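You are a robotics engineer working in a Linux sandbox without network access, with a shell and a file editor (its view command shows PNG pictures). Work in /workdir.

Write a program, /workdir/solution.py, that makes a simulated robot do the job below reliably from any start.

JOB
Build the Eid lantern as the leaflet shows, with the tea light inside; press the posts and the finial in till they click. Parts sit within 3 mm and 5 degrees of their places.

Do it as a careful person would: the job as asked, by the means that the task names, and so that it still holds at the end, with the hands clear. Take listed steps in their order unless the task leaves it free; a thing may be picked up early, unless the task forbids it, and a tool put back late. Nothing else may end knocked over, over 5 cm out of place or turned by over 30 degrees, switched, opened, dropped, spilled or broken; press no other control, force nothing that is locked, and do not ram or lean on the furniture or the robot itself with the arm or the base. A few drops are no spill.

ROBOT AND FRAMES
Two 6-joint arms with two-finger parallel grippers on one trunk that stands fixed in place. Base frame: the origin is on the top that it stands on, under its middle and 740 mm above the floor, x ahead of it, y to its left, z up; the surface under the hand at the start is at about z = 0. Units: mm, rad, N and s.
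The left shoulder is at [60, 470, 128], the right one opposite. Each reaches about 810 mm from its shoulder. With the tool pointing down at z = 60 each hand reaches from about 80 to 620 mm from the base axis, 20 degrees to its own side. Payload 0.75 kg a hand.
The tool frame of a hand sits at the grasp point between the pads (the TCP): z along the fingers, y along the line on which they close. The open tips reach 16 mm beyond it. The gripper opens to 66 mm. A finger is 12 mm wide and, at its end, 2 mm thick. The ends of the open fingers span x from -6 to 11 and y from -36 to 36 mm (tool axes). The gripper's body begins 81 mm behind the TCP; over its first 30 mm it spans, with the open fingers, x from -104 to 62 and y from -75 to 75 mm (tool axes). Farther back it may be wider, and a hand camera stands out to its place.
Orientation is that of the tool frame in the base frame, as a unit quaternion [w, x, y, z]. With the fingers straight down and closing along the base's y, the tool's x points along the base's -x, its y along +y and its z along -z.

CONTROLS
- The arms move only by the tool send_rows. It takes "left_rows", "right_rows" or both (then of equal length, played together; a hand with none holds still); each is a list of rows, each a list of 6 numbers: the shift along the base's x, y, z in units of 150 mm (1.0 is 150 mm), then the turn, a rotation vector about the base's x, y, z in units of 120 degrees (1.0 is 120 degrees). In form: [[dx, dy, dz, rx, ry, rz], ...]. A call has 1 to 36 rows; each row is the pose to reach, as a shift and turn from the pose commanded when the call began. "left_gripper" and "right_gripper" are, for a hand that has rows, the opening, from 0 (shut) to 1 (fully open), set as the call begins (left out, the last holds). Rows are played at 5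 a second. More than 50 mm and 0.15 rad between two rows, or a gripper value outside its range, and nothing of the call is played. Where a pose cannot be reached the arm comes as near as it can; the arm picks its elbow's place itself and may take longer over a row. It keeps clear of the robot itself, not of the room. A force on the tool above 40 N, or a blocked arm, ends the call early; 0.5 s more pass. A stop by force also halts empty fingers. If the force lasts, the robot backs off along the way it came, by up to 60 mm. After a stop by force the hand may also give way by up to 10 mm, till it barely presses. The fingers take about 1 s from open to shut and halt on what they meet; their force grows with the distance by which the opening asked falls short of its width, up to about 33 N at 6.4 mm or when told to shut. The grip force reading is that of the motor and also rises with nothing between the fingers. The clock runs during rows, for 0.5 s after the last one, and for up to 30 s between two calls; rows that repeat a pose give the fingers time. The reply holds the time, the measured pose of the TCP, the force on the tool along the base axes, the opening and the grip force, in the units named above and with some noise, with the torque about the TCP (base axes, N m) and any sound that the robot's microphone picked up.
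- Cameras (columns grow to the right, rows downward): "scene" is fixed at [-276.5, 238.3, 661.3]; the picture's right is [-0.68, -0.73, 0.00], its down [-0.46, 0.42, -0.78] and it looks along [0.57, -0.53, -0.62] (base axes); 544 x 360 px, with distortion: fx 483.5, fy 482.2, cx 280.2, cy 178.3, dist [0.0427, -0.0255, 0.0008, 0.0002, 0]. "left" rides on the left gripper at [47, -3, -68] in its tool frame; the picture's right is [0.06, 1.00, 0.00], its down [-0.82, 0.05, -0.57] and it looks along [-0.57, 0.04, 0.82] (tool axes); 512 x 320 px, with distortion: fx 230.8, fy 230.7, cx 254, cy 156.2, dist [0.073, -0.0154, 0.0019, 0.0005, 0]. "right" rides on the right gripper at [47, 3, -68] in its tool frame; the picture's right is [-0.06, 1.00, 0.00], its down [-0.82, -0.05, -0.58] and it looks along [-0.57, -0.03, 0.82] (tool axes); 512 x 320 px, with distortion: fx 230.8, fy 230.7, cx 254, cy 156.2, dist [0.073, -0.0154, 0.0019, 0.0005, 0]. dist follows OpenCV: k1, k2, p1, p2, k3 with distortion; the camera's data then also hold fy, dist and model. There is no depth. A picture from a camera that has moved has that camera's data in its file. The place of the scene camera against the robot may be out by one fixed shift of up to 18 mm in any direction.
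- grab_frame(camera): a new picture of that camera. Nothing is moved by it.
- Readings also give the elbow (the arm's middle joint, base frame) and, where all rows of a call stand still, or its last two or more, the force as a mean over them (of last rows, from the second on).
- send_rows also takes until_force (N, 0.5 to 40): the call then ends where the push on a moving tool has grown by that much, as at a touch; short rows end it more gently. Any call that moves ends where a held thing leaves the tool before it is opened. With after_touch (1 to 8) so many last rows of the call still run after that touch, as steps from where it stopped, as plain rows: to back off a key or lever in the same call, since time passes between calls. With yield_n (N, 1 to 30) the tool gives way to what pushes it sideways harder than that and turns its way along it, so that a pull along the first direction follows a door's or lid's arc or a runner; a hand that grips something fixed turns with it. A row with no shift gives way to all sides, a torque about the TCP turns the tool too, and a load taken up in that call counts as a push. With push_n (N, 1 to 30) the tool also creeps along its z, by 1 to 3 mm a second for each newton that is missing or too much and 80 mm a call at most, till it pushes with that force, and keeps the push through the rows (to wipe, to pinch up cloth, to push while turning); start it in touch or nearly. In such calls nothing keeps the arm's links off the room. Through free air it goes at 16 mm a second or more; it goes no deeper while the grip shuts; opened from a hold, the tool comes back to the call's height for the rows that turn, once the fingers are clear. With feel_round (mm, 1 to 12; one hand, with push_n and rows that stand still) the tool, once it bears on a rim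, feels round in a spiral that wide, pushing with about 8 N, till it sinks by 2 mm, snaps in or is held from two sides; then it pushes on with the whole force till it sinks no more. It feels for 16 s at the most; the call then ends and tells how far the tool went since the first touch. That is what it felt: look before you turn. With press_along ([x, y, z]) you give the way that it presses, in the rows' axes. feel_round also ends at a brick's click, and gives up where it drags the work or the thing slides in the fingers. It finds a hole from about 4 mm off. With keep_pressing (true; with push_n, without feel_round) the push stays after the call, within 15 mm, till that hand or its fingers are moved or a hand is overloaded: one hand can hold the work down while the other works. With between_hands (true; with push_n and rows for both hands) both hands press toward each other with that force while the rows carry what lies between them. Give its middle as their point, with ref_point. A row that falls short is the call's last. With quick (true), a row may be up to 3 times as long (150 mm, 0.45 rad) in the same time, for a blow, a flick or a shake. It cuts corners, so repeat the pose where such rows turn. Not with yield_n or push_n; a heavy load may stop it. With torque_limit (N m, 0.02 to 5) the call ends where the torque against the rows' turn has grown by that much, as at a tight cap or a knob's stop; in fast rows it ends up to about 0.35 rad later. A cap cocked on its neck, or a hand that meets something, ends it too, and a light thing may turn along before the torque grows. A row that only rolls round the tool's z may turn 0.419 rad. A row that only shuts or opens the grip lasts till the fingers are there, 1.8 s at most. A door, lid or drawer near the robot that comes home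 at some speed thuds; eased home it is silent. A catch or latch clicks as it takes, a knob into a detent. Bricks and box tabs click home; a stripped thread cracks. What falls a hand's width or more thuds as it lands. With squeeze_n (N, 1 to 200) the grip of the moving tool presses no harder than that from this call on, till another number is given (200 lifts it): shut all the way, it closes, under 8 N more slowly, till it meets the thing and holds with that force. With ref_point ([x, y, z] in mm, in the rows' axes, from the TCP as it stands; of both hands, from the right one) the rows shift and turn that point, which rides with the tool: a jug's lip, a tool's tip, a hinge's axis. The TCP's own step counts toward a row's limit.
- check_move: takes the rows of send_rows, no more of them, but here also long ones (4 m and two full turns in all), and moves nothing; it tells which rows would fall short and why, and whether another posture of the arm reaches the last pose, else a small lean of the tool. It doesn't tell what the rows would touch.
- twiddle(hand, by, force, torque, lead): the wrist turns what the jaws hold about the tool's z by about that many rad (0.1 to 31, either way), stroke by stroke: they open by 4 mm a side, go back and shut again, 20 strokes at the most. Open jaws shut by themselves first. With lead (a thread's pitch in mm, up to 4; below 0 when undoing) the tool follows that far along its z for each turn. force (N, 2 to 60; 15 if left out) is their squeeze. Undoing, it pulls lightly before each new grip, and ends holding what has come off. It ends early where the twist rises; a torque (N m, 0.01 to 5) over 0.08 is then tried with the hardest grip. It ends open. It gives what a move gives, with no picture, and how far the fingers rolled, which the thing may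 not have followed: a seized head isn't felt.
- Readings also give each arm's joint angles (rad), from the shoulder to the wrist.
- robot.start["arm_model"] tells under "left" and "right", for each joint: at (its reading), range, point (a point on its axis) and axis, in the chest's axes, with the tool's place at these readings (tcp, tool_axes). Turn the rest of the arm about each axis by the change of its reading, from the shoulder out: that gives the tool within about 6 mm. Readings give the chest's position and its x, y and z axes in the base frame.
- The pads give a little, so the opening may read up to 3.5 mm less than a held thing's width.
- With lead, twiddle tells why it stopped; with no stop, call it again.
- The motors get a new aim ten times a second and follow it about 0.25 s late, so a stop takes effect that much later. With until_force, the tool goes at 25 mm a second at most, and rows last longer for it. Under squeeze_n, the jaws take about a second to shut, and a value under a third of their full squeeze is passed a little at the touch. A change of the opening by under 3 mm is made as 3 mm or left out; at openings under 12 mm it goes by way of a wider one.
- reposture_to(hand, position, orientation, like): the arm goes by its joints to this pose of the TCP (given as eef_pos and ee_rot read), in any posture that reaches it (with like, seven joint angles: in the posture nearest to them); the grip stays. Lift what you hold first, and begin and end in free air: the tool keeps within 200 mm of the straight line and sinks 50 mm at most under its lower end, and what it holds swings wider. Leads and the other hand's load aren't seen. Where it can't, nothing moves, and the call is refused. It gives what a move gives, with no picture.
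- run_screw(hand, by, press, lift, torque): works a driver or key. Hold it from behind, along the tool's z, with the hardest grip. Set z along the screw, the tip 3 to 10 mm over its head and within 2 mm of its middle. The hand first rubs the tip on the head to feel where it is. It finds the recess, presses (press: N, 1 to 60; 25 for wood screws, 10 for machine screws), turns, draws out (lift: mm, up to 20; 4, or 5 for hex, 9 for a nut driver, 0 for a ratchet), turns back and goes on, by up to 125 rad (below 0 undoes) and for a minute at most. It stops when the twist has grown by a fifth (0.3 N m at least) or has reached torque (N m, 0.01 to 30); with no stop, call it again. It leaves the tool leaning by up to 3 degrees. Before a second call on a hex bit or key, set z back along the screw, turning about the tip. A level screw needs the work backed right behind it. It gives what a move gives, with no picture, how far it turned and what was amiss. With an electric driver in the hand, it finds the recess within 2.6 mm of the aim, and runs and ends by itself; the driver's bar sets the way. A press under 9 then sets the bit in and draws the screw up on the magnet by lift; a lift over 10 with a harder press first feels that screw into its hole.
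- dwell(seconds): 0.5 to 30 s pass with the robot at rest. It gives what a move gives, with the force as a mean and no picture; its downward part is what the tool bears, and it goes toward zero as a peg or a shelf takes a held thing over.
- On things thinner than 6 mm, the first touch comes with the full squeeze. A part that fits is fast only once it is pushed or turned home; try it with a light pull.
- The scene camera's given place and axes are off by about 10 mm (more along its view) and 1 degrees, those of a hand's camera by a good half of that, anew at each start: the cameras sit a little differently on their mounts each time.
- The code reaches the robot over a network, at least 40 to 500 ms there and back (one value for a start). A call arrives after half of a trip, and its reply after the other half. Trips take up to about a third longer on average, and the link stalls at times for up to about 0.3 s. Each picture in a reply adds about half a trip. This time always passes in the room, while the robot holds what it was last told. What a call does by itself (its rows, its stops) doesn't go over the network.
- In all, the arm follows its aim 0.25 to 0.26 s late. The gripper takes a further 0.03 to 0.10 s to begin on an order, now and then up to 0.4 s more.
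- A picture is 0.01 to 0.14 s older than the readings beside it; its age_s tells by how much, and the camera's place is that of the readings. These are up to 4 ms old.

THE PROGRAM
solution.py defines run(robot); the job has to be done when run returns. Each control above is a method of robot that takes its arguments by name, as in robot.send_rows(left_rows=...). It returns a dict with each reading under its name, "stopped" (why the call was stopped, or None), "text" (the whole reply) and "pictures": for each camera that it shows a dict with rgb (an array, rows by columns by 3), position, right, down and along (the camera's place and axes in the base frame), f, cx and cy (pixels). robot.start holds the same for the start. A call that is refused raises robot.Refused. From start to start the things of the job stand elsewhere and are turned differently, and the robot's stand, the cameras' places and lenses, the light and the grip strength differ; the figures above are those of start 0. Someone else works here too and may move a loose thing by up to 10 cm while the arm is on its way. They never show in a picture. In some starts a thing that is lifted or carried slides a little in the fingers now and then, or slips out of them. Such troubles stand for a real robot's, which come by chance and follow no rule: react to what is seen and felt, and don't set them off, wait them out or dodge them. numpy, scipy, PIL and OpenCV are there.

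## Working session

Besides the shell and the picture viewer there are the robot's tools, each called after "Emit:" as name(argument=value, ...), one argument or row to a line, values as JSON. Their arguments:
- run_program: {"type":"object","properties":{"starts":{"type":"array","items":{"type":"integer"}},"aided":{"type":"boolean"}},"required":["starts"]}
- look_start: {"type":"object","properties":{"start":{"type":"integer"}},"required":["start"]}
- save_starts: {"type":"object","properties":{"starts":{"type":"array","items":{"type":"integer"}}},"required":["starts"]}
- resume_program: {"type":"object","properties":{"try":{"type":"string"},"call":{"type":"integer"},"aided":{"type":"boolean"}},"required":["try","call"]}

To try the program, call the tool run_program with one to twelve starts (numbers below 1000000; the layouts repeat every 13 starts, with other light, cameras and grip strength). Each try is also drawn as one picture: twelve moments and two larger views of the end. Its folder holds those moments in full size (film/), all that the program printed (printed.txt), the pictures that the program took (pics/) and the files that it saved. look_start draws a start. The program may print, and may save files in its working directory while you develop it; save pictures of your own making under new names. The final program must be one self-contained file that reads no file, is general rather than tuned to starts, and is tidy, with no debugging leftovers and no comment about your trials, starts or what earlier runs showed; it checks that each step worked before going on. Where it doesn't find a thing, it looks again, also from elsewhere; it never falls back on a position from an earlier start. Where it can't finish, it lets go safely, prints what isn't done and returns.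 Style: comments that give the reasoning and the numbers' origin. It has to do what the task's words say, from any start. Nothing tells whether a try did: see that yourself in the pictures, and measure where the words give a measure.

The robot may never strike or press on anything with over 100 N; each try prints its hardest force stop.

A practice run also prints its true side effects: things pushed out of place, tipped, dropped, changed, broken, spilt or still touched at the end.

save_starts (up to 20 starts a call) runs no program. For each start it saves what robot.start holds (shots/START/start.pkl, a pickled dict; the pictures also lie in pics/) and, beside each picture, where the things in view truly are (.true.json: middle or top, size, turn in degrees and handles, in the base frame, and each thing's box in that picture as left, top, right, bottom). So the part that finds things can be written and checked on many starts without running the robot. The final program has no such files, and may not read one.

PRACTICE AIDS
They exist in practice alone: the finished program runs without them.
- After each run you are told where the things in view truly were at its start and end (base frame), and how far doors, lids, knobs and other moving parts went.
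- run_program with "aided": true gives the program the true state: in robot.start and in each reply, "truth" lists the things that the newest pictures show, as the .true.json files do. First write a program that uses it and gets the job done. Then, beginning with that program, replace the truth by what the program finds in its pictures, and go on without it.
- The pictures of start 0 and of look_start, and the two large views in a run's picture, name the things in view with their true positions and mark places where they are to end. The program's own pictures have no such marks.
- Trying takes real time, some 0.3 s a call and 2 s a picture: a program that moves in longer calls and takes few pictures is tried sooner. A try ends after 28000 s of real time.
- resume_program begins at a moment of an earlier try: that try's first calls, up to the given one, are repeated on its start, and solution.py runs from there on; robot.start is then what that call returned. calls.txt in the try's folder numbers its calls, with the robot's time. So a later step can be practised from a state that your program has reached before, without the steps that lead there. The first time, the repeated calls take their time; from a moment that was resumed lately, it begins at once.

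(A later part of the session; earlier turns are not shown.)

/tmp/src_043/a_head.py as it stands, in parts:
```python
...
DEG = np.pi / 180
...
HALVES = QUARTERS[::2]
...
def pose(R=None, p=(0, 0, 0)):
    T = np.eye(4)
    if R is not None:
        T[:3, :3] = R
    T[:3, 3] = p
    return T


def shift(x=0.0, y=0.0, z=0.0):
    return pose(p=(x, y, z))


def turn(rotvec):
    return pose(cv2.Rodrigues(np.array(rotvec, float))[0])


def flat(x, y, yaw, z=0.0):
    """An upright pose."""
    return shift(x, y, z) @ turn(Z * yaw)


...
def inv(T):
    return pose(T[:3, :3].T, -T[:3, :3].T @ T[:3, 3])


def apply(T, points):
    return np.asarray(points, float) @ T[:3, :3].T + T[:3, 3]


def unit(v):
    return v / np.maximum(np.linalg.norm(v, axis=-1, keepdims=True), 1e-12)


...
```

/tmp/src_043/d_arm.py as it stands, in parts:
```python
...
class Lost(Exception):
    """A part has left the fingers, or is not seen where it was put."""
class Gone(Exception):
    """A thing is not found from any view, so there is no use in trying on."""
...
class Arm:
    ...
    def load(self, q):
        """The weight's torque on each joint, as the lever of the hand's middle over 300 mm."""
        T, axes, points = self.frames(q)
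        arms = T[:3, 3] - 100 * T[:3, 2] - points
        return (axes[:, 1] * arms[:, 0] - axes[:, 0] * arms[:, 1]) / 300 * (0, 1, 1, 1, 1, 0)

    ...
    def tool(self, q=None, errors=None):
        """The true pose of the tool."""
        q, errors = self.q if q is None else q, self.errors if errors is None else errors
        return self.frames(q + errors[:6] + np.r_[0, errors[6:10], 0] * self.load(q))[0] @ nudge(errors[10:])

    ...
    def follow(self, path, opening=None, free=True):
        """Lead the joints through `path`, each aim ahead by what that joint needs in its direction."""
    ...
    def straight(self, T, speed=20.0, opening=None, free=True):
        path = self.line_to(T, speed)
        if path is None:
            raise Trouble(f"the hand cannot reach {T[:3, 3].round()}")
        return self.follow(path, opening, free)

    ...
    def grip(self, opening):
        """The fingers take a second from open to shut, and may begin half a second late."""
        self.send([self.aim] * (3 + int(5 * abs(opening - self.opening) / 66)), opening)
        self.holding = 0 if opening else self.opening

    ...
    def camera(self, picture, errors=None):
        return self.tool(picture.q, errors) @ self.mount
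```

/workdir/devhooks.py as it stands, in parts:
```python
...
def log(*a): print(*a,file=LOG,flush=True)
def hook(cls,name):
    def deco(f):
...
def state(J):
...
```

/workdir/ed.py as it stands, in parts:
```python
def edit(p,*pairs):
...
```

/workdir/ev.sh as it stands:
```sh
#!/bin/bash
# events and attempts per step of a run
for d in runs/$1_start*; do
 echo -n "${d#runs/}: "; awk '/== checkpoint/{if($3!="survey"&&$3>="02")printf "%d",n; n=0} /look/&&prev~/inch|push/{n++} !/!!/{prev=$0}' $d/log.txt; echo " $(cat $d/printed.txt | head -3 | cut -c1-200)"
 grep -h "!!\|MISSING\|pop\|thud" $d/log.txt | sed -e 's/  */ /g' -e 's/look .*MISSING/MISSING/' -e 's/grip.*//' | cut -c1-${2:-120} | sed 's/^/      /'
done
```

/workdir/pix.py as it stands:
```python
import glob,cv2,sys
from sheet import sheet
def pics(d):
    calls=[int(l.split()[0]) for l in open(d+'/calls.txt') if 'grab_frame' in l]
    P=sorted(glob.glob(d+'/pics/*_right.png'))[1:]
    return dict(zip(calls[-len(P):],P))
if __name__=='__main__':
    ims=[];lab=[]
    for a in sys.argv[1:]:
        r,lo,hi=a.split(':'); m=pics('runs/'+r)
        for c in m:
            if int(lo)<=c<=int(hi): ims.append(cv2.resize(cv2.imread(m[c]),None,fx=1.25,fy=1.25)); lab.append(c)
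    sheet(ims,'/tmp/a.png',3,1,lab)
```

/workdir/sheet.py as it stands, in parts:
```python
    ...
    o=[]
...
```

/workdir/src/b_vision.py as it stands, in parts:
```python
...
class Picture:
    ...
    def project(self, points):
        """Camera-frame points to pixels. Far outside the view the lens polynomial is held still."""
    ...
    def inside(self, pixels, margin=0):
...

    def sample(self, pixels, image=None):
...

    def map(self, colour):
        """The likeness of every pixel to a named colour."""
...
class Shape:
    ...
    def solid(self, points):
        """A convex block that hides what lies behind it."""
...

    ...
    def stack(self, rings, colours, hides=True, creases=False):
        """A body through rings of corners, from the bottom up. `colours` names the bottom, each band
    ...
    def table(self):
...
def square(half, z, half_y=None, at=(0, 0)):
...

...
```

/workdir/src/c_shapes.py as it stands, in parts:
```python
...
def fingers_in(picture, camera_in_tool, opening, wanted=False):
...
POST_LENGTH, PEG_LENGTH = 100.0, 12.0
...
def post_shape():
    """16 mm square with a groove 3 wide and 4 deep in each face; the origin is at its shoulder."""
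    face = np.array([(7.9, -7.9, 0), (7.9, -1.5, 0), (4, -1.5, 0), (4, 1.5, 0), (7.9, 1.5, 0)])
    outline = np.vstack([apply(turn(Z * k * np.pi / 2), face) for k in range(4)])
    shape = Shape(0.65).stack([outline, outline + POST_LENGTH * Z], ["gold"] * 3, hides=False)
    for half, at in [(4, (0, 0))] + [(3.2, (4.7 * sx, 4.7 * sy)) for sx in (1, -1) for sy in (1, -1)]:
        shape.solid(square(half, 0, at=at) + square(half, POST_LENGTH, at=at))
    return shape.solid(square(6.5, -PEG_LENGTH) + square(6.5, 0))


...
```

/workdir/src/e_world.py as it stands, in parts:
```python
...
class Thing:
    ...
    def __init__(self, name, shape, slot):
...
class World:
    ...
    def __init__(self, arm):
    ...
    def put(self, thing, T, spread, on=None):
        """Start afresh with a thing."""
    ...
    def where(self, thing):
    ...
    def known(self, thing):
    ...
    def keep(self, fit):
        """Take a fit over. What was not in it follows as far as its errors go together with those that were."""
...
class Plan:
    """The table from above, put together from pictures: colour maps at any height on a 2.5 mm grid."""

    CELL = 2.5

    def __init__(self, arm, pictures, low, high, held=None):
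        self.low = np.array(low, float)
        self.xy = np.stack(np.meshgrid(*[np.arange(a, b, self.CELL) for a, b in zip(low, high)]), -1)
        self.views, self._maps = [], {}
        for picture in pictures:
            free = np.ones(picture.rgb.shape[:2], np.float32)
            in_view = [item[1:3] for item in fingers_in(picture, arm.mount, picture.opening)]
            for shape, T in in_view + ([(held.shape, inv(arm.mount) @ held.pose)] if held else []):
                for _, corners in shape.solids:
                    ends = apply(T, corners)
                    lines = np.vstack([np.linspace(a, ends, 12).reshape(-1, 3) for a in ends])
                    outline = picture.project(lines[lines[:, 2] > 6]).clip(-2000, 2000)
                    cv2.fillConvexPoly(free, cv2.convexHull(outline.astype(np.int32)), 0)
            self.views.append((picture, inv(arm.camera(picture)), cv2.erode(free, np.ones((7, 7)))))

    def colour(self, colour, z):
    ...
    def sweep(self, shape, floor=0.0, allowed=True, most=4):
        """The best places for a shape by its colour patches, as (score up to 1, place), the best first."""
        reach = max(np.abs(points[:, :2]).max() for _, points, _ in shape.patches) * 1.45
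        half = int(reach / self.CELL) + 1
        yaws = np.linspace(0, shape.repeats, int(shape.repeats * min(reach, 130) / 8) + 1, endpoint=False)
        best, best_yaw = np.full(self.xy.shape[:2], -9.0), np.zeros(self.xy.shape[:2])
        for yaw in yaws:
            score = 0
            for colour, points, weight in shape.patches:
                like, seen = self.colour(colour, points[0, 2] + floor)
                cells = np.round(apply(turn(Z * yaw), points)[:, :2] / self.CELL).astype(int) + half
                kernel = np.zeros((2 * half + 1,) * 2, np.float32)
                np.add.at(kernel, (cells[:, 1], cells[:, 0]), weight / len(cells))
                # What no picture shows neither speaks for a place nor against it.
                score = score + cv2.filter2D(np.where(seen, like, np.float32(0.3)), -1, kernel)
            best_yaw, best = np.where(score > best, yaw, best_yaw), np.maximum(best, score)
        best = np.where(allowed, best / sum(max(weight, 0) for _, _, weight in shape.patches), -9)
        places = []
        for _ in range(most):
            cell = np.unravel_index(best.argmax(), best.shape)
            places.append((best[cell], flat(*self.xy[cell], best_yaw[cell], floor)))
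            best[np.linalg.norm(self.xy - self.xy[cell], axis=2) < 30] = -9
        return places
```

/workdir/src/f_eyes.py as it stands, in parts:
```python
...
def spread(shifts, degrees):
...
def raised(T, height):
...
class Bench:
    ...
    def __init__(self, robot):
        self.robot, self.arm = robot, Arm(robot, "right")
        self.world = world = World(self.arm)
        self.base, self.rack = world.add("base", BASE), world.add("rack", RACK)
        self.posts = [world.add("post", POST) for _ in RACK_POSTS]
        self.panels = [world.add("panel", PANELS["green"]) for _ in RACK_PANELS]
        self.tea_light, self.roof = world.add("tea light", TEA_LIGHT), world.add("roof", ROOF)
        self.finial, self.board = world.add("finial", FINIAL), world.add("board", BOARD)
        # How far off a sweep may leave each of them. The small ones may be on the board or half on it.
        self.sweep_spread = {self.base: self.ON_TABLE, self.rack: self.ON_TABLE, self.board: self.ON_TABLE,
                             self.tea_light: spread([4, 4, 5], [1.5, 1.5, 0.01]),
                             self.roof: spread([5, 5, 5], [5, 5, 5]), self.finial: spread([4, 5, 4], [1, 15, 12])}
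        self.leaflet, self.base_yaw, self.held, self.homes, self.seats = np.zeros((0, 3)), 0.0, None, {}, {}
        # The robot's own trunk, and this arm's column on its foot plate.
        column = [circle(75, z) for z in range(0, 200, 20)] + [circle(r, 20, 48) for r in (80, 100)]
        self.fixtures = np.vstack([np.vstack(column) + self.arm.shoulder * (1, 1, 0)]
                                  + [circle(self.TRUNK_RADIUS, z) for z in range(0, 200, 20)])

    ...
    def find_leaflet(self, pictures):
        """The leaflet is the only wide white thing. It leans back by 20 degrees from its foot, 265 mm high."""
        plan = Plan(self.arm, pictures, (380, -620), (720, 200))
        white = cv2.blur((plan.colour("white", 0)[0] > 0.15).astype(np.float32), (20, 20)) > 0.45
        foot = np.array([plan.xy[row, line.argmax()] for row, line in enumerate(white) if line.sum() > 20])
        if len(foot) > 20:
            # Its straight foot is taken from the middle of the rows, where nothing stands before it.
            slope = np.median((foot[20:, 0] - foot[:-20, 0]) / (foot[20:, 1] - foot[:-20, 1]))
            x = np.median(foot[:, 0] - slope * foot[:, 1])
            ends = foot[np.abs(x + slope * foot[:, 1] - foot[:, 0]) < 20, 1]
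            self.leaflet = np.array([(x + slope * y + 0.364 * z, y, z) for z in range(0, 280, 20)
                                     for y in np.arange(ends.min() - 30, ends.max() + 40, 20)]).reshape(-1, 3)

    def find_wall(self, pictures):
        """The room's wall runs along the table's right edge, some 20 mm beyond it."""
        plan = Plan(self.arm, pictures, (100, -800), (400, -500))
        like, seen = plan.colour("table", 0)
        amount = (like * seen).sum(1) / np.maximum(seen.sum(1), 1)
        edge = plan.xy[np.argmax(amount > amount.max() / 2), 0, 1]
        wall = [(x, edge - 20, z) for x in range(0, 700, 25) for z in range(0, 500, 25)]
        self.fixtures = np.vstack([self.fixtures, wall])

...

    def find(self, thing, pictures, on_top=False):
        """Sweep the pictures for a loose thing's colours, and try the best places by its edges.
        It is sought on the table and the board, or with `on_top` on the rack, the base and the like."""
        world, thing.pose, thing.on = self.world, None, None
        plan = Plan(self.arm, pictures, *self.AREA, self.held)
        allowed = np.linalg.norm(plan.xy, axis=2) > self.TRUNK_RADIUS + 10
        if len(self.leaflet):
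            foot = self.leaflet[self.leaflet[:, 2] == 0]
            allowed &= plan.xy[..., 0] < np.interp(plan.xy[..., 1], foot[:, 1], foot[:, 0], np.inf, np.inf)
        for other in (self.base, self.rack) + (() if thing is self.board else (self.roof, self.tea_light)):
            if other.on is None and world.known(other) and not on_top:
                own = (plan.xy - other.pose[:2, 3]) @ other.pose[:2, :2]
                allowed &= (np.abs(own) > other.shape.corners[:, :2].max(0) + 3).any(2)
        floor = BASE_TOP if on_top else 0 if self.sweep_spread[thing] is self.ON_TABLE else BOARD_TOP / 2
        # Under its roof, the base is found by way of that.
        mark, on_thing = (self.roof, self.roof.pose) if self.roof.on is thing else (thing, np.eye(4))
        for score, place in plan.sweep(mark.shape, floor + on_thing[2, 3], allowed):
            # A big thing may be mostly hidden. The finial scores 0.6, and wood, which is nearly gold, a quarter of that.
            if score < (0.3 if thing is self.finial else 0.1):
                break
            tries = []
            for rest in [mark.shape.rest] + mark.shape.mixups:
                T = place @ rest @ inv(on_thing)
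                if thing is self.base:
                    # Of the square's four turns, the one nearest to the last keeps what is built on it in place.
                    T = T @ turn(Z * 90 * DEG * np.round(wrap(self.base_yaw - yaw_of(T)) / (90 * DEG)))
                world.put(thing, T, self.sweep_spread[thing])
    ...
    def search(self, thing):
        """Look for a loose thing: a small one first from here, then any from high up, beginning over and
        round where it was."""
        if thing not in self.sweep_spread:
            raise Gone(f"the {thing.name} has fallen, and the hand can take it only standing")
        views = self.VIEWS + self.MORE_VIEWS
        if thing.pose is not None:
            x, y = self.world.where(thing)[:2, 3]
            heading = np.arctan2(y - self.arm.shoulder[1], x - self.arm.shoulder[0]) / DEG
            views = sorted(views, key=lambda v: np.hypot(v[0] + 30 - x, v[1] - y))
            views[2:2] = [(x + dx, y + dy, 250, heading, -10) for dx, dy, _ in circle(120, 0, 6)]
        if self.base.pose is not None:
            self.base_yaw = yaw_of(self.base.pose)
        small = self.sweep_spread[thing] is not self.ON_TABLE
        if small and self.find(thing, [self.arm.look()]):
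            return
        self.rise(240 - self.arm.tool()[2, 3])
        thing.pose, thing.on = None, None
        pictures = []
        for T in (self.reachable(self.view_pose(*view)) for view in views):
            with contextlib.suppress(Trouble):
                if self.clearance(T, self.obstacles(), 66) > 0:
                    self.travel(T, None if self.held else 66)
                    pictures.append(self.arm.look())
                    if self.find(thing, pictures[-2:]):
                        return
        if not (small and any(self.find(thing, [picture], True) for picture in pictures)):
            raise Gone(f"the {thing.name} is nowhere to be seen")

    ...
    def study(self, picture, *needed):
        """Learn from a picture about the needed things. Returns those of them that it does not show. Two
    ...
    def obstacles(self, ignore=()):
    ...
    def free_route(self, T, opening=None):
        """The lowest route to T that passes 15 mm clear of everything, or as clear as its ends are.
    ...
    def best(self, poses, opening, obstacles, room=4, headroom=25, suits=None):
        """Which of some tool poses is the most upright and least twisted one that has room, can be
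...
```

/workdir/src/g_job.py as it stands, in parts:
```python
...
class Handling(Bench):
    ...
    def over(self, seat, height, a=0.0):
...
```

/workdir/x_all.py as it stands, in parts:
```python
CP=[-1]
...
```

```bash
cd /workdir; grep -n "F \[" runs/050_start69/log.txt | awk -F'F \\[' '{print $0}' | grep -i "force\|stop\|block" | cut -c1-260; ./ev.sh 050 150 | grep -v SLIDE | sed -n '/start69/,/start70/p'
```

```text
400:378  547.0 straight tool [ 240.6 -581.7   13.7] F [1.1 0.1 2.2] o0.3 stopped in row 5 (right hand): the force on the tool passed its limit at 54 N (the readings are from after the stop); the commanded pose is now the measured one stops so far: 1, the harde
401:379  548.7 rise     tool [ 241.8 -583.1   59.7] F [ 0.   0.3 -1.8] o0.0  stops so far: 1, the hardest at 54 N
403:382  554.0 rise     tool [ 236.1 -579.5  238. ] F [-0.5  1.8 -1.4] o0.0  stops so far: 1, the hardest at 54 N
404:383  555.2 travel   tool [ 300.1 -539.7  269.6] F [-1.8  0.4 -2.4] o65.5  stops so far: 1, the hardest at 54 N
407:386  568.0 travel   tool [ 267.6 -572.7   72.5] F [0.3 0.  0.9] o26.7  stops so far: 1, the hardest at 54 N
409:388  570.1 straight tool [ 265.7 -570.5   31.4] F [ 0.8 -0.7  1.1] o26.7  stops so far: 1, the hardest at 54 N
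411:390  571.2 straight tool [ 266.1 -570.3   19.4] F [ 0.7 -0.1  1.7] o26.7  stops so far: 1, the hardest at 54 N
412:391  572.2 inch     tool [ 266.2 -570.5   16.4] F [ 1.2 -0.8  1.9] o26.7  stops so far: 1, the hardest at 54 N
413:392  573.2 inch     tool [ 266.1 -571.    15.1] F [3.3 0.7 7.8] o26.4  stops so far: 1, the hardest at 54 N
414:393  574.2 inch     tool [ 266.1 -571.    15. ] F [ 3.4  0.5 10.3] o26.4  stops so far: 1, the hardest at 54 N
415:394  575.4 relax    tool [ 266.1 -571.    15.2] F [1.9 1.5 2.9] o26.4  stops so far: 1, the hardest at 54 N
416:395  577.2 grip     tool [ 265.9 -571.5   15.3] F [-0.4  0.4  0.5] o16.5  stops so far: 1, the hardest at 54 N
417:396  579.0 straight held [ -11.7  -362.56   26.61] [89.68 -4.17 -1.06] F [-0.6  0.7 -1.3] o16.5  stops so far: 1, the hardest at 54 N
418:397  590.4 travel   held [ -0.45  -1.85 203.95] [  0.09   0.27 -14.77] F [0.6 0.1 0.1] o16.5  stops so far: 1, the hardest at 54 N
420:399  592.8 straight held [  0.91  -0.59 191.2 ] [ -0.21   0.3  -14.84] F [ 0.3 -0.1  1.2] o16.5  stops so far: 1, the hardest at 54 N
422:401  594.7 inch     held [  1.02   0.69 188.97] [ -0.34   0.24 -15.05] F [0.7 0.1 1.5] o16.5  stops so far: 1, the hardest at 54 N
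423:402  595.6 inch     held [  0.57   0.03 186.61] [ -0.45   0.29 -14.92] F [ 1.2 -0.9  1.1] o16.5  stops so far: 1, the hardest at 54 N
424:403  596.6 inch     held [  0.74   0.61 185.01] [ -0.45   0.24 -15.01] F [1.1 0.2 1.5] o16.5  stops so far: 1, the hardest at 54 N
425:404  597.6 inch     held [  0.52  -0.47 182.76] [ -0.46   0.46 -14.6 ] F [2.  1.8 2.8] o16.5  stops so far: 1, the hardest at 54 N
426:405  598.6 inch     held [  1.49   0.34 180.44] [ -0.36   0.3  -14.9 ] F [-0.7  0.1  0.3] o16.5  stops so far: 1, the hardest at 54 N
427:406  599.6 inch     held [  0.95   0.45 177.36] [ -0.36   0.21 -14.83] F [ 0.4 -0.5  1.1] o16.5  stops so far: 1, the hardest at 54 N
428:407  600.6 inch     held [  0.94   0.44 176.77] [ -0.36   0.21 -14.82] F [0.1 0.2 0.8] o16.5  stops so far: 1, the hardest at 54 N
429:408  602.0 push     held [  1.12   0.55 175.87] [ -0.36   0.31 -14.87] F [ 0.3 -0.6  7.3] o16.5  stops so far: 1, the hardest at 54 N
431:410  604.1 relax    held [  1.34   0.81 176.19] [ -0.09   0.53 -15.09] F [1.  0.3 2.9] o16.5  stops so far: 1, the hardest at 54 N
432:411  605.7 grip     held [  1.49  -0.18 175.5 ] [  0.07   0.29 -14.82] F [0.2 0.3 0.1] o35.4  stops so far: 1, the hardest at 54 N
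433:412  607.5 rise     tool [ 283.3 -210.6  226.7] F [ 0.3 -0.3 -1.7] o35.4  stops so far: 1, the hardest at 54 N
434:413  612.0 travel   tool [ 180.2 -202.3  252.5] F [1.5 2.5 1.2] o35.4  stops so far: 1, the hardest at 54 N
436:415  614.8 travel   tool [ 274.1 -205.5  266.5] F [-1.5 -1.6 -1.5] o27.5  stops so far: 1, the hardest at 54 N
438:417  617.0 straight tool [ 273.8 -205.4  227.3] F [1.7 2.5 0.7] o27.5  stops so far: 1, the hardest at 54 N
440:419  618.4 straight tool [ 274.2 -204.7  212.8] F [ 1.1 -0.3  0.7] o27.5  stops so far: 1, the hardest at 54 N
441:420  619.4 inch     tool [ 273.8 -205.2  209.7] F [ 1.1  0.3 -0.2] o27.5  stops so far: 1, the hardest at 54 N
442:421  620.4 inch     tool [ 274.2 -204.7  206.8] F [ 0.2 -0.8  1.5] o27.5  stops so far: 1, the hardest at 54 N
443:422  622.4 grip     tool [ 274.1 -204.8  206.5] F [0.5 0.4 2.8] o2.0  stops so far: 1, the hardest at 54 N
444:423  623.7 push     held [  1.15   0.14 173.27] [ 0.05 -0.22  0.56] F [-0.3  0.7 15. ] o2.0  stops so far: 1, the hardest at 54 N
445:424  625.1 push     held [  0.84   0.02 172.45] [-0.11 -0.23  0.57] F [-0.6  0.6 18.6] o2.0  heard: snap stops so far: 1, the hardest at 54 N
446:425  627.9 relax    held [  0.89  -0.03 172.73] [-0.2  -0.15  0.56] F [ 0.5  1.  -1. ] o2.0  stops so far: 1, the hardest at 54 N
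447:426  629.9 grip     held [  1.4   -0.21 172.78] [-0.03 -0.31  0.56] F [ 0.   0.1 -0.3] o36.0  stops so far: 1, the hardest at 54 N
448:427  631.7 rise     tool [ 274.6 -205.8  250.8] F [-0.5 -2.3 -1.7] o36.0  stops so far: 1, the hardest at 54 N
449:428  633.5 travel   tool [ 179.8 -201.7  253.2] F [0.9 1.6 1.2] o36.0  stops so far: 1, the hardest at 54 N
452:430  639.1 travel   tool [ 371.  -206.5  251.7] F [-2.2 -2.9 -2. ] o36.0  stops so far: 1, the hardest at 54 N
456:432  641.7 rise     tool [ 372.3 -206.7  333. ] F [-3.5 -2.6 -4.2] o36.0  stops so far: 1, the hardest at 54 N
050_start69: 11111111111 The lantern is built.
       20 43.5 !! LOST finial held [ -73.34 -284.36 21.51] [ 83.51 -40.19 -32.17] o0.0 stopped in row 4 (right hand): the held thing left the tool; the comm
       23 !! SEARCH finial
       !! Trouble the hand finds no way to take the finial
       !! SHOVE finial [ 184.05 -459.65 7.6 ]
      !! MOVED crescent finial [ 192. -470. 9.] -> [ 211. -537. 8.] yaw 31.0 tilt 104
       31 !! SEARCH finial
       !! Trouble there is no free way to [ 267. -575. 77.]
       !! SHOVE finial [ 255. -575. 9.4]
      380 !! SEARCH finial
      429 MISSING ['finial'] -> tool [ 179.6 -201.7 253.4]
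      429 MISSING ['finial'] -> tool [ 179.6 -201.7 253.4]
050_start70: 11111111111 The lantern is built.
```

```bash
cd /workdir; sed -n 385,400p runs/050_start69/log.txt | cut -c1-200; python3 pix.py 050_start69:368:385; cp /tmp/a.png /tmp/a69.png; python3 pix.py 050_start67:64:84 050_start71:68:88
```

```text
365  526.2 straight held [ -12.39 -365.41   18.15] [92.19  2.5   2.43] F [0.1 0.3 0.9] o16.2  
366  527.2 inch     held [ -12.2  -366.4    15.22] [92.3   2.5   2.46] F [ 0.8 -0.5  1.4] o16.2  
367  528.2 inch     held [ -11.67 -366.67   12.3 ] [92.18  2.5   2.5 ] F [0.2 0.8 1.6] o16.2  
368  529.1 inch     held [ -11.48 -366.56    8.74] [92.17  2.5   2.54] F [0.4 0.2 0. ] o16.2  
369  530.1 inch     held [ -12.   -366.78    5.8 ] [92.28  2.5   2.57] F [1.  0.5 0.7] o16.2  
370  531.3 relax    held [ -12.24 -366.08    5.98] [92.28  2.43  2.85] F [ 0.3  0.2 -1. ] o16.2  
371  532.7 grip     held [ -12.29 -367.14    6.  ] [92.28  2.69  2.74] F [-0.2  0.3  0.3] o27.3  
372  534.5 rise     tool [ 267.1 -573.7   58.3] F [ 0.3  0.1 -1.7] o27.3  
   !! Trouble there is no free way to [ 267. -575.   77.]
   !! SHOVE finial [ 255.  -575.     9.4]
373  542.0 travel   tool [ 239.7 -583.3   53.5] F [1.3 0.1 0.7] o0.0  
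374   look finial 0.90/31 s1.6   -> tool [ 240.1 -583.1   53.4]
375  543.5 straight tool [ 238.9 -582.7   19.2] F [0.3 0.2 1.1] o0.0  
376  544.5 inch     tool [ 239.3 -583.1   14.9] F [-0.2  0.3  1.8] o0.0  
377  545.5 inch     tool [ 238.5 -582.7   13.2] F [-1.1  0.4 13.4] o0.0  
378  547.0 straight tool [ 240.6 -581.7   13.7] F [1.1 0.1 2.2] o0.3 stopped in row 5 (right hand): the force on the tool passed its limit at 54 N (the readings are from after the stop); the commanded
```

View /tmp/a69.png

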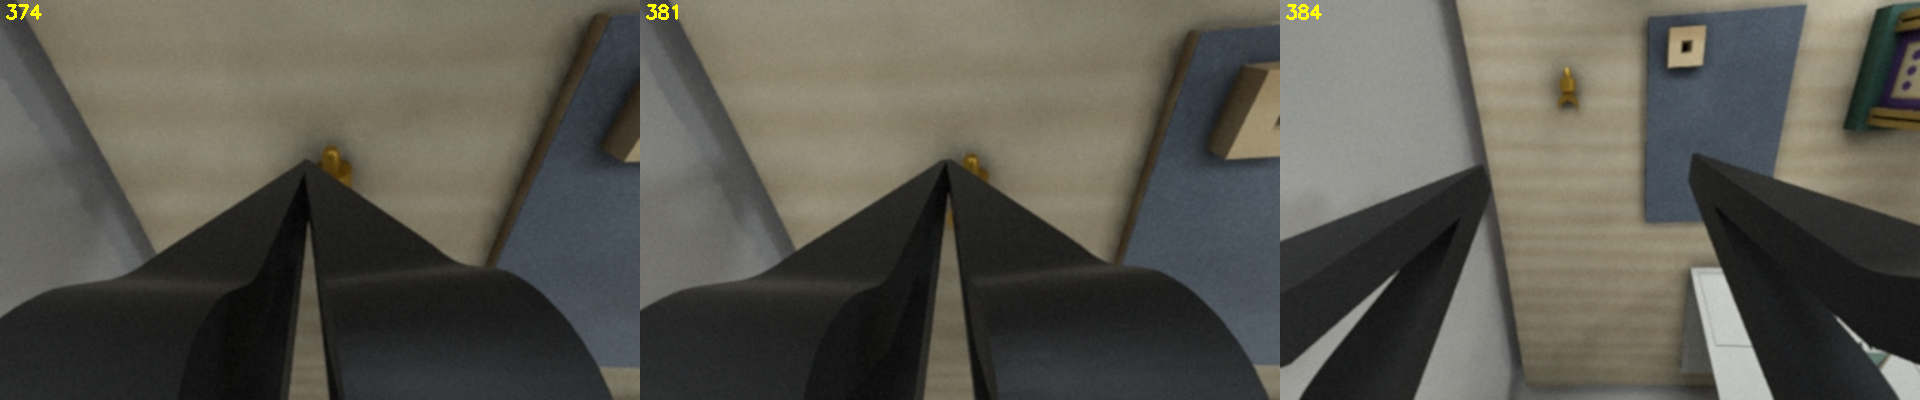

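View /tmp/a.png

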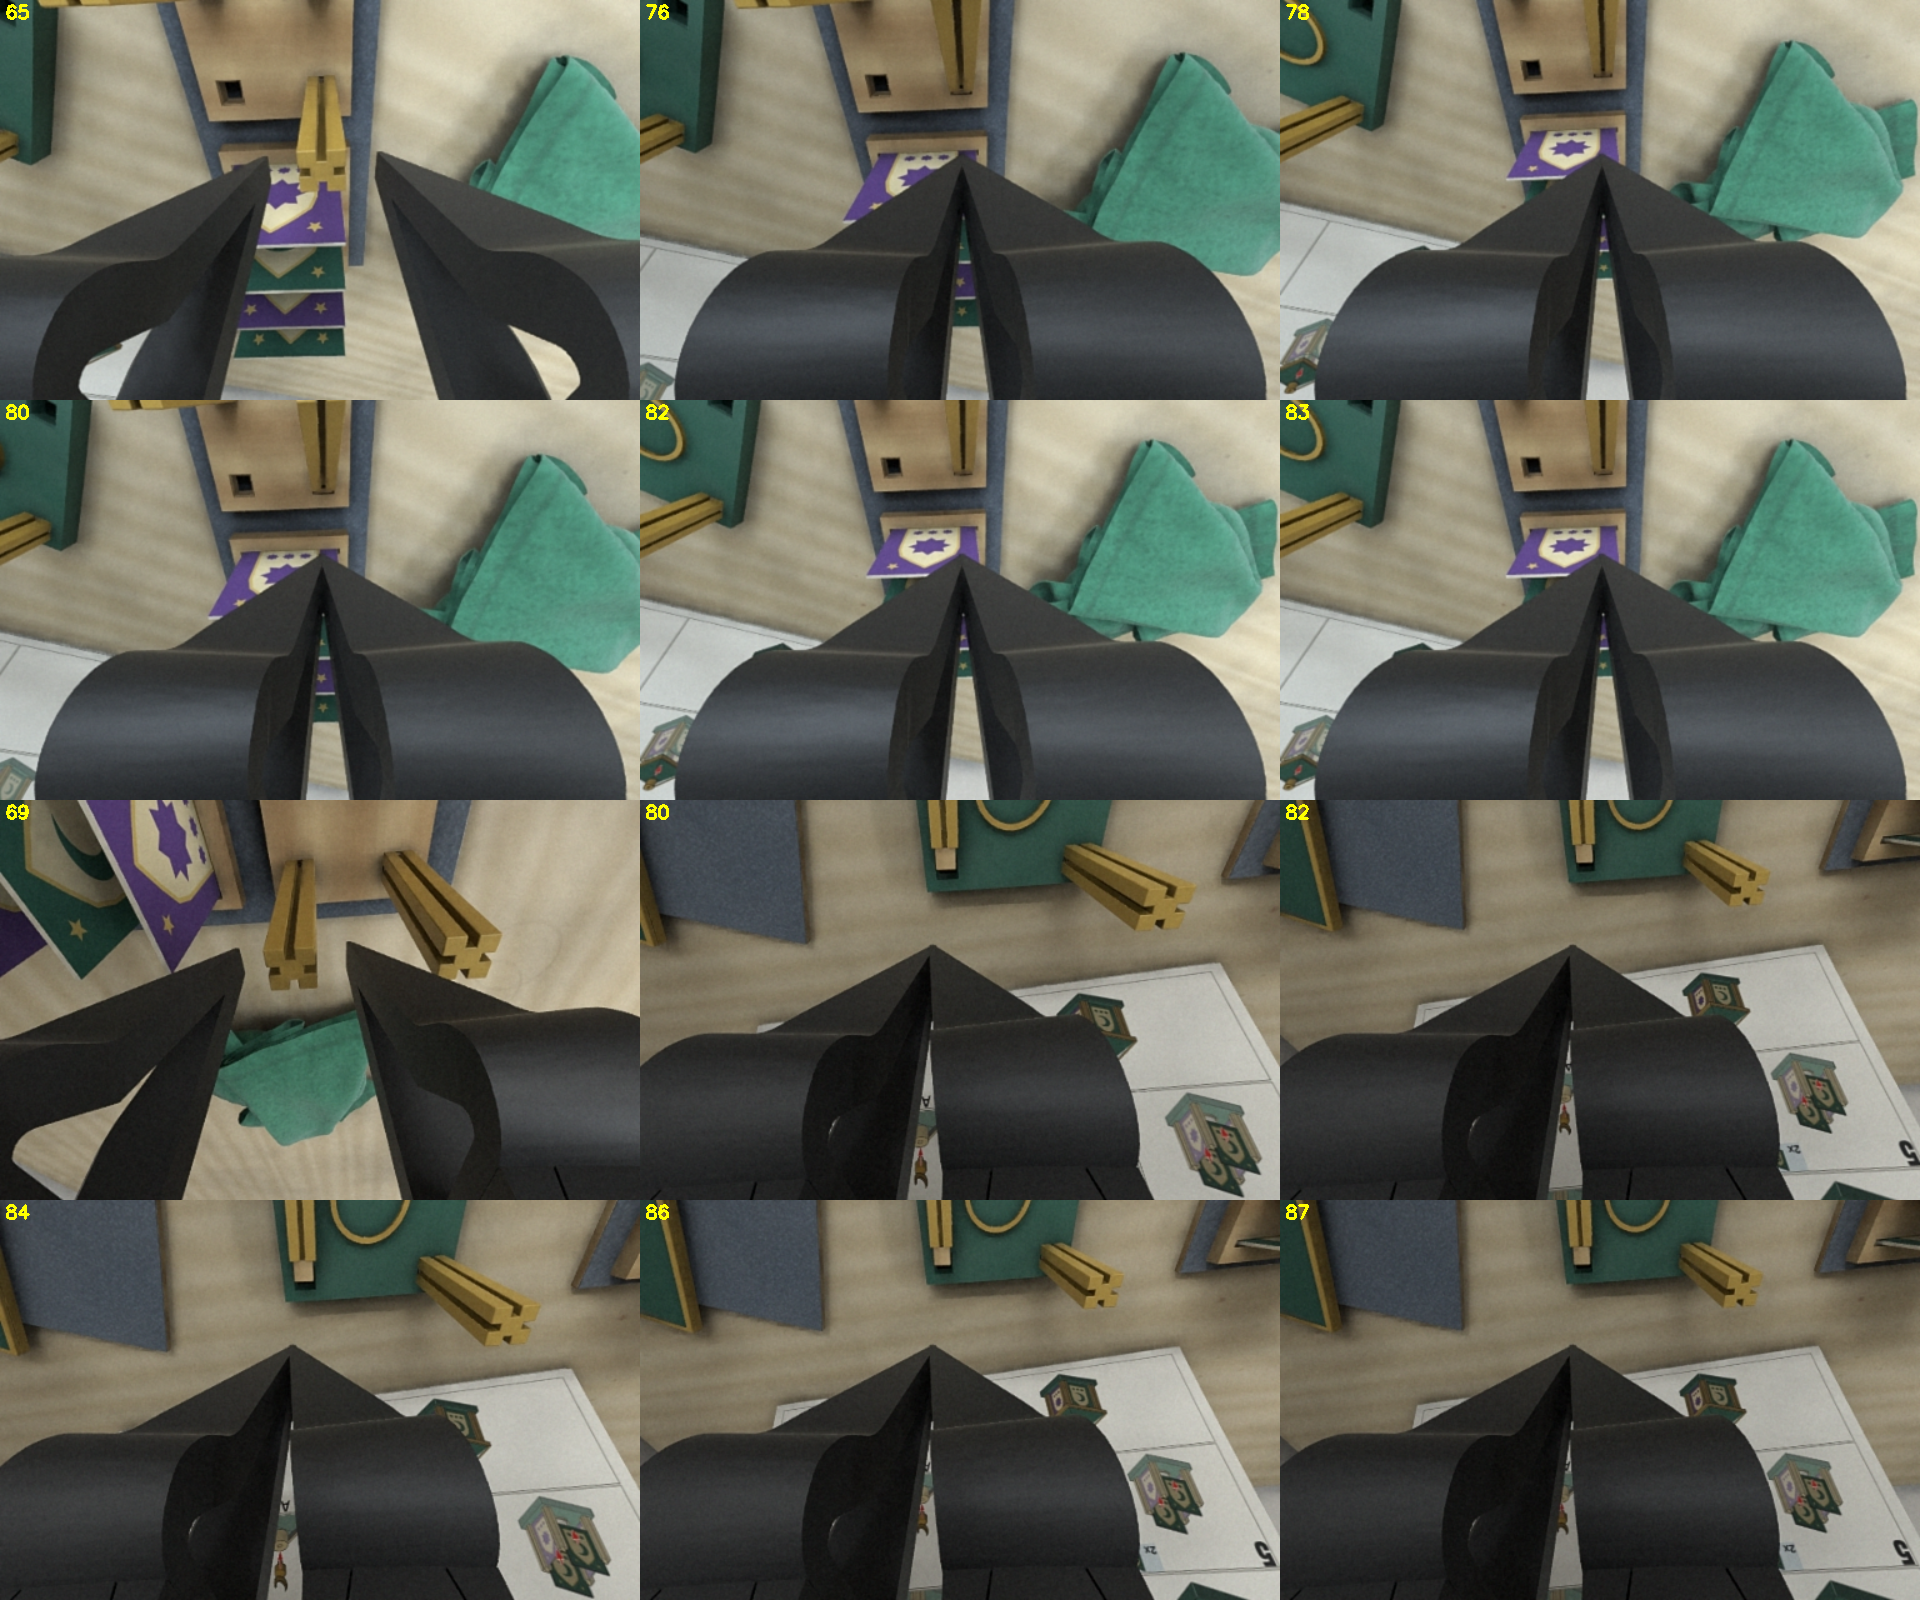

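```bash
cd /workdir; cp -r src /tmp/src_050; python3 - <<'E'
import cv2,json,glob,collections
from pix import pics
m=pics('runs/050_start71'); im=cv2.imread(m[80])[0:90,200:300]; cv2.imwrite('/tmp/a.png',cv2.resize(im,None,fx=8,fy=8,interpolation=cv2.INTER_CUBIC))
for n in range(13):
    seen={}
    for f in glob.glob(f'shots/{n}/pics/*.true.json'):
        d=json.load(open(f)); d=d if isinstance(d,list) else d.get('things',d)
        for t in d:
            if not any(k in t['name'] for k in ('post','panel','base','rack','roof','tea light','finial','board')): seen[t['name']]=(t.get('centre'),t.get('size'))
    print(n,seen)
E
```

```text
0 {'green t-shirt': ([254.0, 258.0, 23.0], None), 'lantern leaflet': ([569.0, -170.0, 133.0], [420.0, 193.0, 265.0])}
1 {'green t-shirt': ([304.0, 208.0, 23.0], None), 'lantern leaflet': ([618.0, -236.0, 133.0], [420.0, 193.0, 265.0])}
2 {'green t-shirt': ([304.0, 208.0, 23.0], None), 'lantern leaflet': ([619.0, -220.0, 133.0], [420.0, 193.0, 265.0])}
3 {'green t-shirt': ([304.0, 208.0, 23.0], None), 'lantern leaflet': ([619.0, -220.0, 133.0], [420.0, 193.0, 265.0])}
4 {'green t-shirt': ([304.0, 208.0, 23.0], None), 'lantern leaflet': ([612.0, -211.0, 133.0], [420.0, 193.0, 265.0])}
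5 {'green t-shirt': ([254.0, 258.0, 23.0], None), 'lantern leaflet': ([560.0, -200.0, 133.0], [420.0, 193.0, 265.0])}
6 {'green t-shirt': ([304.0, 258.0, 23.0], None), 'lantern leaflet': ([587.0, -235.0, 133.0], [420.0, 193.0, 265.0])}
7 {'green t-shirt': ([304.0, 208.0, 23.0], None), 'lantern leaflet': ([584.0, -268.0, 133.0], [420.0, 193.0, 265.0])}
8 {'green t-shirt': ([304.0, 208.0, 23.0], None), 'lantern leaflet': ([605.0, -221.0, 133.0], [420.0, 193.0, 265.0])}
9 {'green t-shirt': ([304.0, 208.0, 23.0], None), 'lantern leaflet': ([619.0, -220.0, 133.0], [420.0, 193.0, 265.0])}
10 {'lantern leaflet': ([571.0, -110.0, 133.0], [420.0, 193.0, 265.0]), 'green t-shirt': ([254.0, 258.0, 23.0], None)}
11 {'lantern leaflet': ([604.0, -239.0, 133.0], [420.0, 193.0, 265.0]), 'green t-shirt': ([304.0, 208.0, 23.0], None)}
12 {'green t-shirt': ([254.0, 258.0, 23.0], None), 'lantern leaflet': ([569.0, -170.0, 133.0], [420.0, 193.0, 265.0])}
```

View /tmp/a.png

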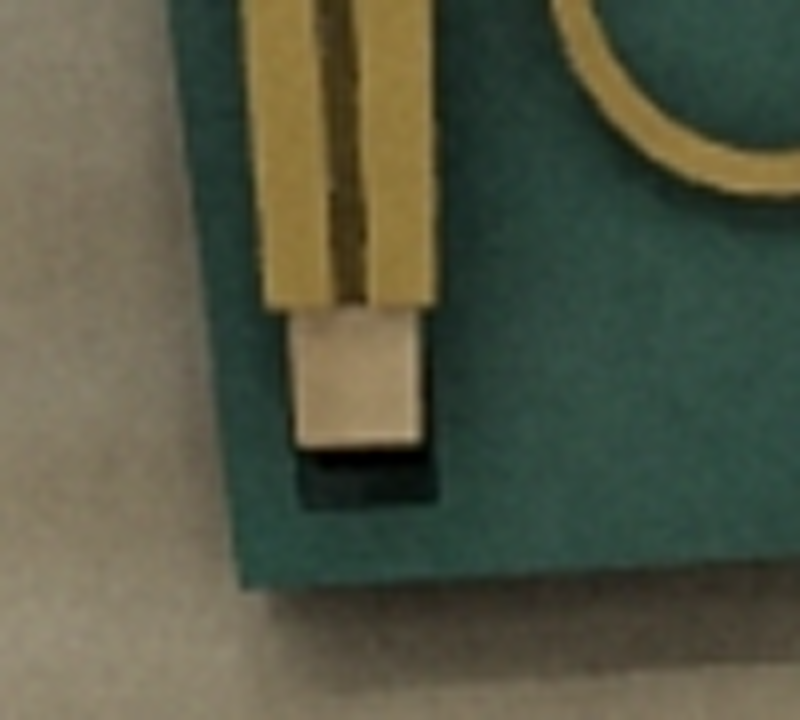

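```bash
cd /workdir; cat > /tmp/e.py <<'E'
from ed import edit
edit('src/c_shapes.py',
('''    """16 mm square with a groove 3 wide and 4 deep in each face; the origin is at its shoulder."""''',
 '''    """16 mm square with a groove 3 wide and 4 deep in each face, on a wooden peg; the origin is at its shoulder."""'''),
('''    return shape.solid(square(6.5, -PEG_LENGTH) + square(6.5, 0))
''','''    return shape.stack([square(6, -PEG_LENGTH), square(6, 0)], ["wood", "wood", None])
'''))
edit('src/e_world.py',
('''    """The table from above, put together from pictures: colour maps at any height on a 2.5 mm grid."""
''','''    """The table from above, put together from pictures: colour maps at any height on a 2.5 mm grid.
    What lies behind the fingers, or behind the `hiding` things, is left out."""
'''),
('''    def __init__(self, arm, pictures, low, high, held=None):
        self.low = np.array(low, float)
''','''    def __init__(self, world, pictures, low, high, hiding=()):
        arm = world.arm
'''),
('''            in_view = [item[1:3] for item in fingers_in(picture, arm.mount, picture.opening)]
            for shape, T in in_view + ([(held.shape, inv(arm.mount) @ held.pose)] if held else []):
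''','''            to_camera = inv(arm.camera(picture))
            in_view = [(t.shape, inv(arm.mount) @ t.pose if t.on is arm else to_camera @ world.where(t)) for t in hiding]
            for shape, T in in_view + [item[1:3] for item in fingers_in(picture, arm.mount, picture.opening)]:
'''),
('''                    cv2.fillConvexPoly(free, cv2.convexHull(outline.astype(np.int32)), 0)
            self.views.append((picture, inv(arm.camera(picture)), cv2.erode(free, np.ones((7, 7)))))
''','''                    if len(outline):
                        cv2.fillConvexPoly(free, cv2.convexHull(outline.astype(np.int32)), 0)
            self.views.append((picture, to_camera, cv2.erode(free, np.ones((7, 7)))))
'''),
('''            best[np.linalg.norm(self.xy - self.xy[cell], axis=2) < 30] = -9
        return places
''','''            best[np.linalg.norm(self.xy - self.xy[cell], axis=2) < 30] = -9
        return places

    def gold(self, points):
        """The pictures' votes on whether points in space are gold: up to 1 each for, and 1.5 against."""
        votes = 0
        for picture, to_camera, free in self.views:
            seen = apply(to_camera, points)
            pixels = picture.project(seen)
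            # Closing fills a post's dark groove, and blurring makes its middle count most.
            like = cv2.morphologyEx(picture.map("gold"), cv2.MORPH_CLOSE, np.ones((5, 5)))
            vote = np.minimum(4 * picture.sample(pixels, cv2.GaussianBlur(like, (0, 0), 2)) - 1.5, 1)
            votes = votes + vote * picture.sample(pixels, free) * picture.inside(pixels) * (seen[..., 2] > 20)
        return votes

    def bar(self, allowed):
        """The pose of the middle of the gold bar, as long as a post and leaning anyhow, that the pictures
        best agree on; None if there is none. Guesses through pairs of gold points are bettered by trial."""
        rng, xy = np.random.default_rng(0), self.xy[::2, ::2]
        grid = np.vstack([np.dstack([xy, np.full(xy.shape[:2], z)]) for z in range(8, 125, 5)])
        votes = np.where(np.vstack([allowed[::2, ::2]] * (len(grid) // len(xy))), self.gold(grid), 0)
        points = grid[votes > max(0.6 * votes.max(), 1.2)]
        if len(points) < 8:
            return None
        ends = points[rng.integers(len(points), size=(20000, 2))]
        apart = np.linalg.norm(ends[:, 1] - ends[:, 0], axis=1)
        ends = ends[(apart > 10) & (apart < POST_LENGTH)]
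        along = np.r_[np.linspace(-45, 45, 13), -57, 57]
        for scatter in (10, 6, 4, 3, 2, 1.5, 1, 0):
            middle, axis = ends.mean(1, keepdims=True), unit(np.diff(ends, axis=1))
            votes, ends = self.gold(middle + along[:, None] * axis), middle + POST_LENGTH / 2 * axis * [[-1], [1]]
            # Gold beyond its ends counts against it, and so does sinking into the table.
            score = votes[:, :-2].sum(1) - votes[:, -2:].clip(0).sum(1) / 2 + (ends[..., 2].min(1) - 6).clip(max=0)
            ends = np.repeat(ends[np.argsort(-score)[:40]], 40, 0)
            ends += rng.normal(0, scatter, ends.shape)
        if not len(ends) or score.max() < 13:
            return None
        axis = unit(ends[0, 1] - ends[0, 0])
        across = unit(np.cross(Z, axis))
        return pose(np.array([across, np.cross(axis, across), axis]).T, ends[0].mean(0))
'''))
edit('src/f_eyes.py',
('Plan(self.arm, pictures, (380','Plan(self.world, pictures, (380'),
('Plan(self.arm, pictures, (100','Plan(self.world, pictures, (100'),
('''        self.leaflet, self.base_yaw,''','''        self.sweep_spread.update({post: spread([3, 3, 4], [3, 3, 15]) for post in self.posts})
        self.leaflet, self.base_yaw,'''),
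('''    def find(self, thing, pictures, on_top=False):
''','''    def within_bounds(self, plan):
        """The cells of a plan that are clear of the robot's trunk, and before the leaflet with its drawings."""
        allowed = np.linalg.norm(plan.xy, axis=2) > self.TRUNK_RADIUS + 10
        if len(self.leaflet):
            foot = self.leaflet[self.leaflet[:, 2] == 0]
            allowed &= plan.xy[..., 0] < np.interp(plan.xy[..., 1], foot[:, 1], foot[:, 0], np.inf, np.inf)
        return allowed

    def find_post(self, post, pictures):
        """A fallen post may lean on anything, so it takes several pictures. Its edges then tell how it is
        rolled, and at which end its peg is."""
        world, post.pose, post.on = self.world, None, None
        golden = [t for t in world.things if world.known(t) and t not in (self.base, self.rack, self.board)]
        plan = Plan(world, pictures, *self.AREA, golden)
        middle = plan.bar(self.within_bounds(plan))
        if middle is None:
            return False
        tries = []
        for end, roll in itertools.product(HALVES, (0, 30, 60)):
            T = middle @ turn(X * end) @ flat(0, 0, roll * DEG, -POST_LENGTH / 2)
            world.put(post, T, self.sweep_spread[post])
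            fits = [f for f in (world.fit(p, [post], 10) for p in pictures) if f.shows(post)]
            tries.append((sum(f.quality[0] for f in fits), T, sorted(fits, key=lambda f: -f.counts[post])))
        _, post.pose, fits = max(tries, key=lambda t: t[0])
        if len(fits) < 2:
            post.pose = None
            return False
        world.keep(fits[0])
        for fit in fits[1:]:
            self.study(fit.picture, post)
        return True

    def find(self, thing, pictures, on_top=False):
'''),
('''        plan = Plan(self.arm, pictures, *self.AREA, self.held)
        allowed = np.linalg.norm(plan.xy, axis=2) > self.TRUNK_RADIUS + 10
        if len(self.leaflet):
            foot = self.leaflet[self.leaflet[:, 2] == 0]
            allowed &= plan.xy[..., 0] < np.interp(plan.xy[..., 1], foot[:, 1], foot[:, 0], np.inf, np.inf)
''','''        plan = Plan(world, pictures, *self.AREA, [self.held] if self.held else [])
        allowed = self.within_bounds(plan)
'''),
('''            # A big thing may be mostly hidden. The finial scores 0.6, and wood, which is nearly gold, a quarter of that.
''','''            # A big thing may be mostly hidden. The finial scores 0.6, and wood, being nearly gold, 0.15.
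'''),
('''        small = self.sweep_spread[thing] is not self.ON_TABLE
''','''        small = thing in (self.tea_light, self.roof, self.finial)
'''),
('''                    if self.find(thing, pictures[-2:]):
                        return
''','''                    if thing in self.posts:
                        if len(pictures) > 3 and self.find_post(thing, pictures[-6:]):
                            return
                    elif self.find(thing, pictures[-2:]):
                        return
'''))
E
PYTHONPATH=. python3 /tmp/e.py; grep -n "Plan(" *.py | head
cat > x_pfall.py <<'E'
import random
RNG=random.Random()
@hook(Job,'plan')
def _(old,s):
    old(s); RNG.seed(int(s.base.pose[0,3]*1000)); s.to_do=list(s.posts)
DROPS={}
@hook(Handling,'pick')
def _(old,s,part,*a,**k):
    old(s,part,*a,**k)
    if part in s.posts and part not in DROPS and s.posts.index(part)>=globals().get('FROM_POST',0):
        DROPS[part]=1; seat=s.seats[part]
        ends=[s.over(seat,seat.rim,a)@inv(part.pose) for a in seat.turns]; k=s.best(ends,36,s.obstacles(),2.5)
        path=s.free_route(raised(ends[k],22)); n=RNG.randrange(1,len(path)+1)
        s.arm.follow(path[:n]); s.arm.straight(shift(RNG.uniform(-8,8),RNG.uniform(-8,8),4)@s.arm.tool()@turn([RNG.uniform(-.08,.08),RNG.uniform(-.08,.08),0]))
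        s.arm.grip(36); log('   !! DROP',n,len(path)); raise Lost('the part has left the fingers')
def posts_true(s): return [(t['centre'],t['yaw'],t['tilt']) for t in s.robot.truth if 'post' in t['name']]
@hook(Bench,'find_post')
def _(old,s,post,pics):
    D=[]
    for pic in pics:
        p=copy.copy(pic); p._maps={}; p.rgb=pic.rgb.astype(np.float16); D.append(p.__dict__)
    pickle.dump((state(s),D,s.world.things.index(post),s.robot.__dict__.setdefault('alltruth',[])[-8:]),open('fall_%03d.pkl'%s.robot.n,'wb'))
    t=time.time(); r=old(s,post,pics)
    log('%3d   !! find_post'%s.robot.n,r,'%.1fs'%(time.time()-t),None if post.pose is None else (apply(post.pose,(0,0,44)),post.pose[:3,2]),'true',[t for t in posts_true(s) if t[2]>3 or t[0][2]<60])
    return r
@hook(Rec,'watch')
def _(old,s):
    old(s); s.__dict__.setdefault('alltruth',[]).append([t for t in s.truth if 'post' in t['name']])
def prelude(J): J.to_do=[p for p in J.posts if p in J.to_do]
E
cat > x_only.py <<'E'
@hook(Handling,'recover')
def _(old,s,part,*a):
    old(s,part,*a)
    if part.on is None: raise Gone('test over')
@hook(Job,'make_room')
def _(old,s): CP[0]=1
E
./build.sh x_all.py x_pfall.py x_only.py
```

```text
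solution.py:1165:        plan = Plan(self.arm, pictures, (380, -620), (720, 200))
solution.py:1178:        plan = Plan(self.arm, pictures, (100, -800), (400, -500))
solution.py:1210:        plan = Plan(self.arm, pictures, *self.AREA, self.held)
t2.py:8:    pl=Plan(R,[P[2]],(30,-680),(620,200))
t2.py:13:    pl=Plan(R,[P[4]],(30,-300),(620,200))
t3.py:11:    sc,T=Plan(R,[P[2]],(30,-680),(620,200)).sweep(BASE)[0]
t3.py:18:    sc,T=Plan(R,[P[4]],(30,-300),(620,200)).sweep(RACK)[0]
t6.py:6:    sc,T=Plan(R,[P[2]],(30,-680),(620,200)).sweep(BASE)[0]
t_fin.py:6:    plan=Plan(J.arm,P,*J.AREA,None)
t_wall4.py:4:    plan = Plan(J.arm, P, (100, -800), (400, -500)); like, seen = plan.colour("table", 0)
2230 solution.py
```

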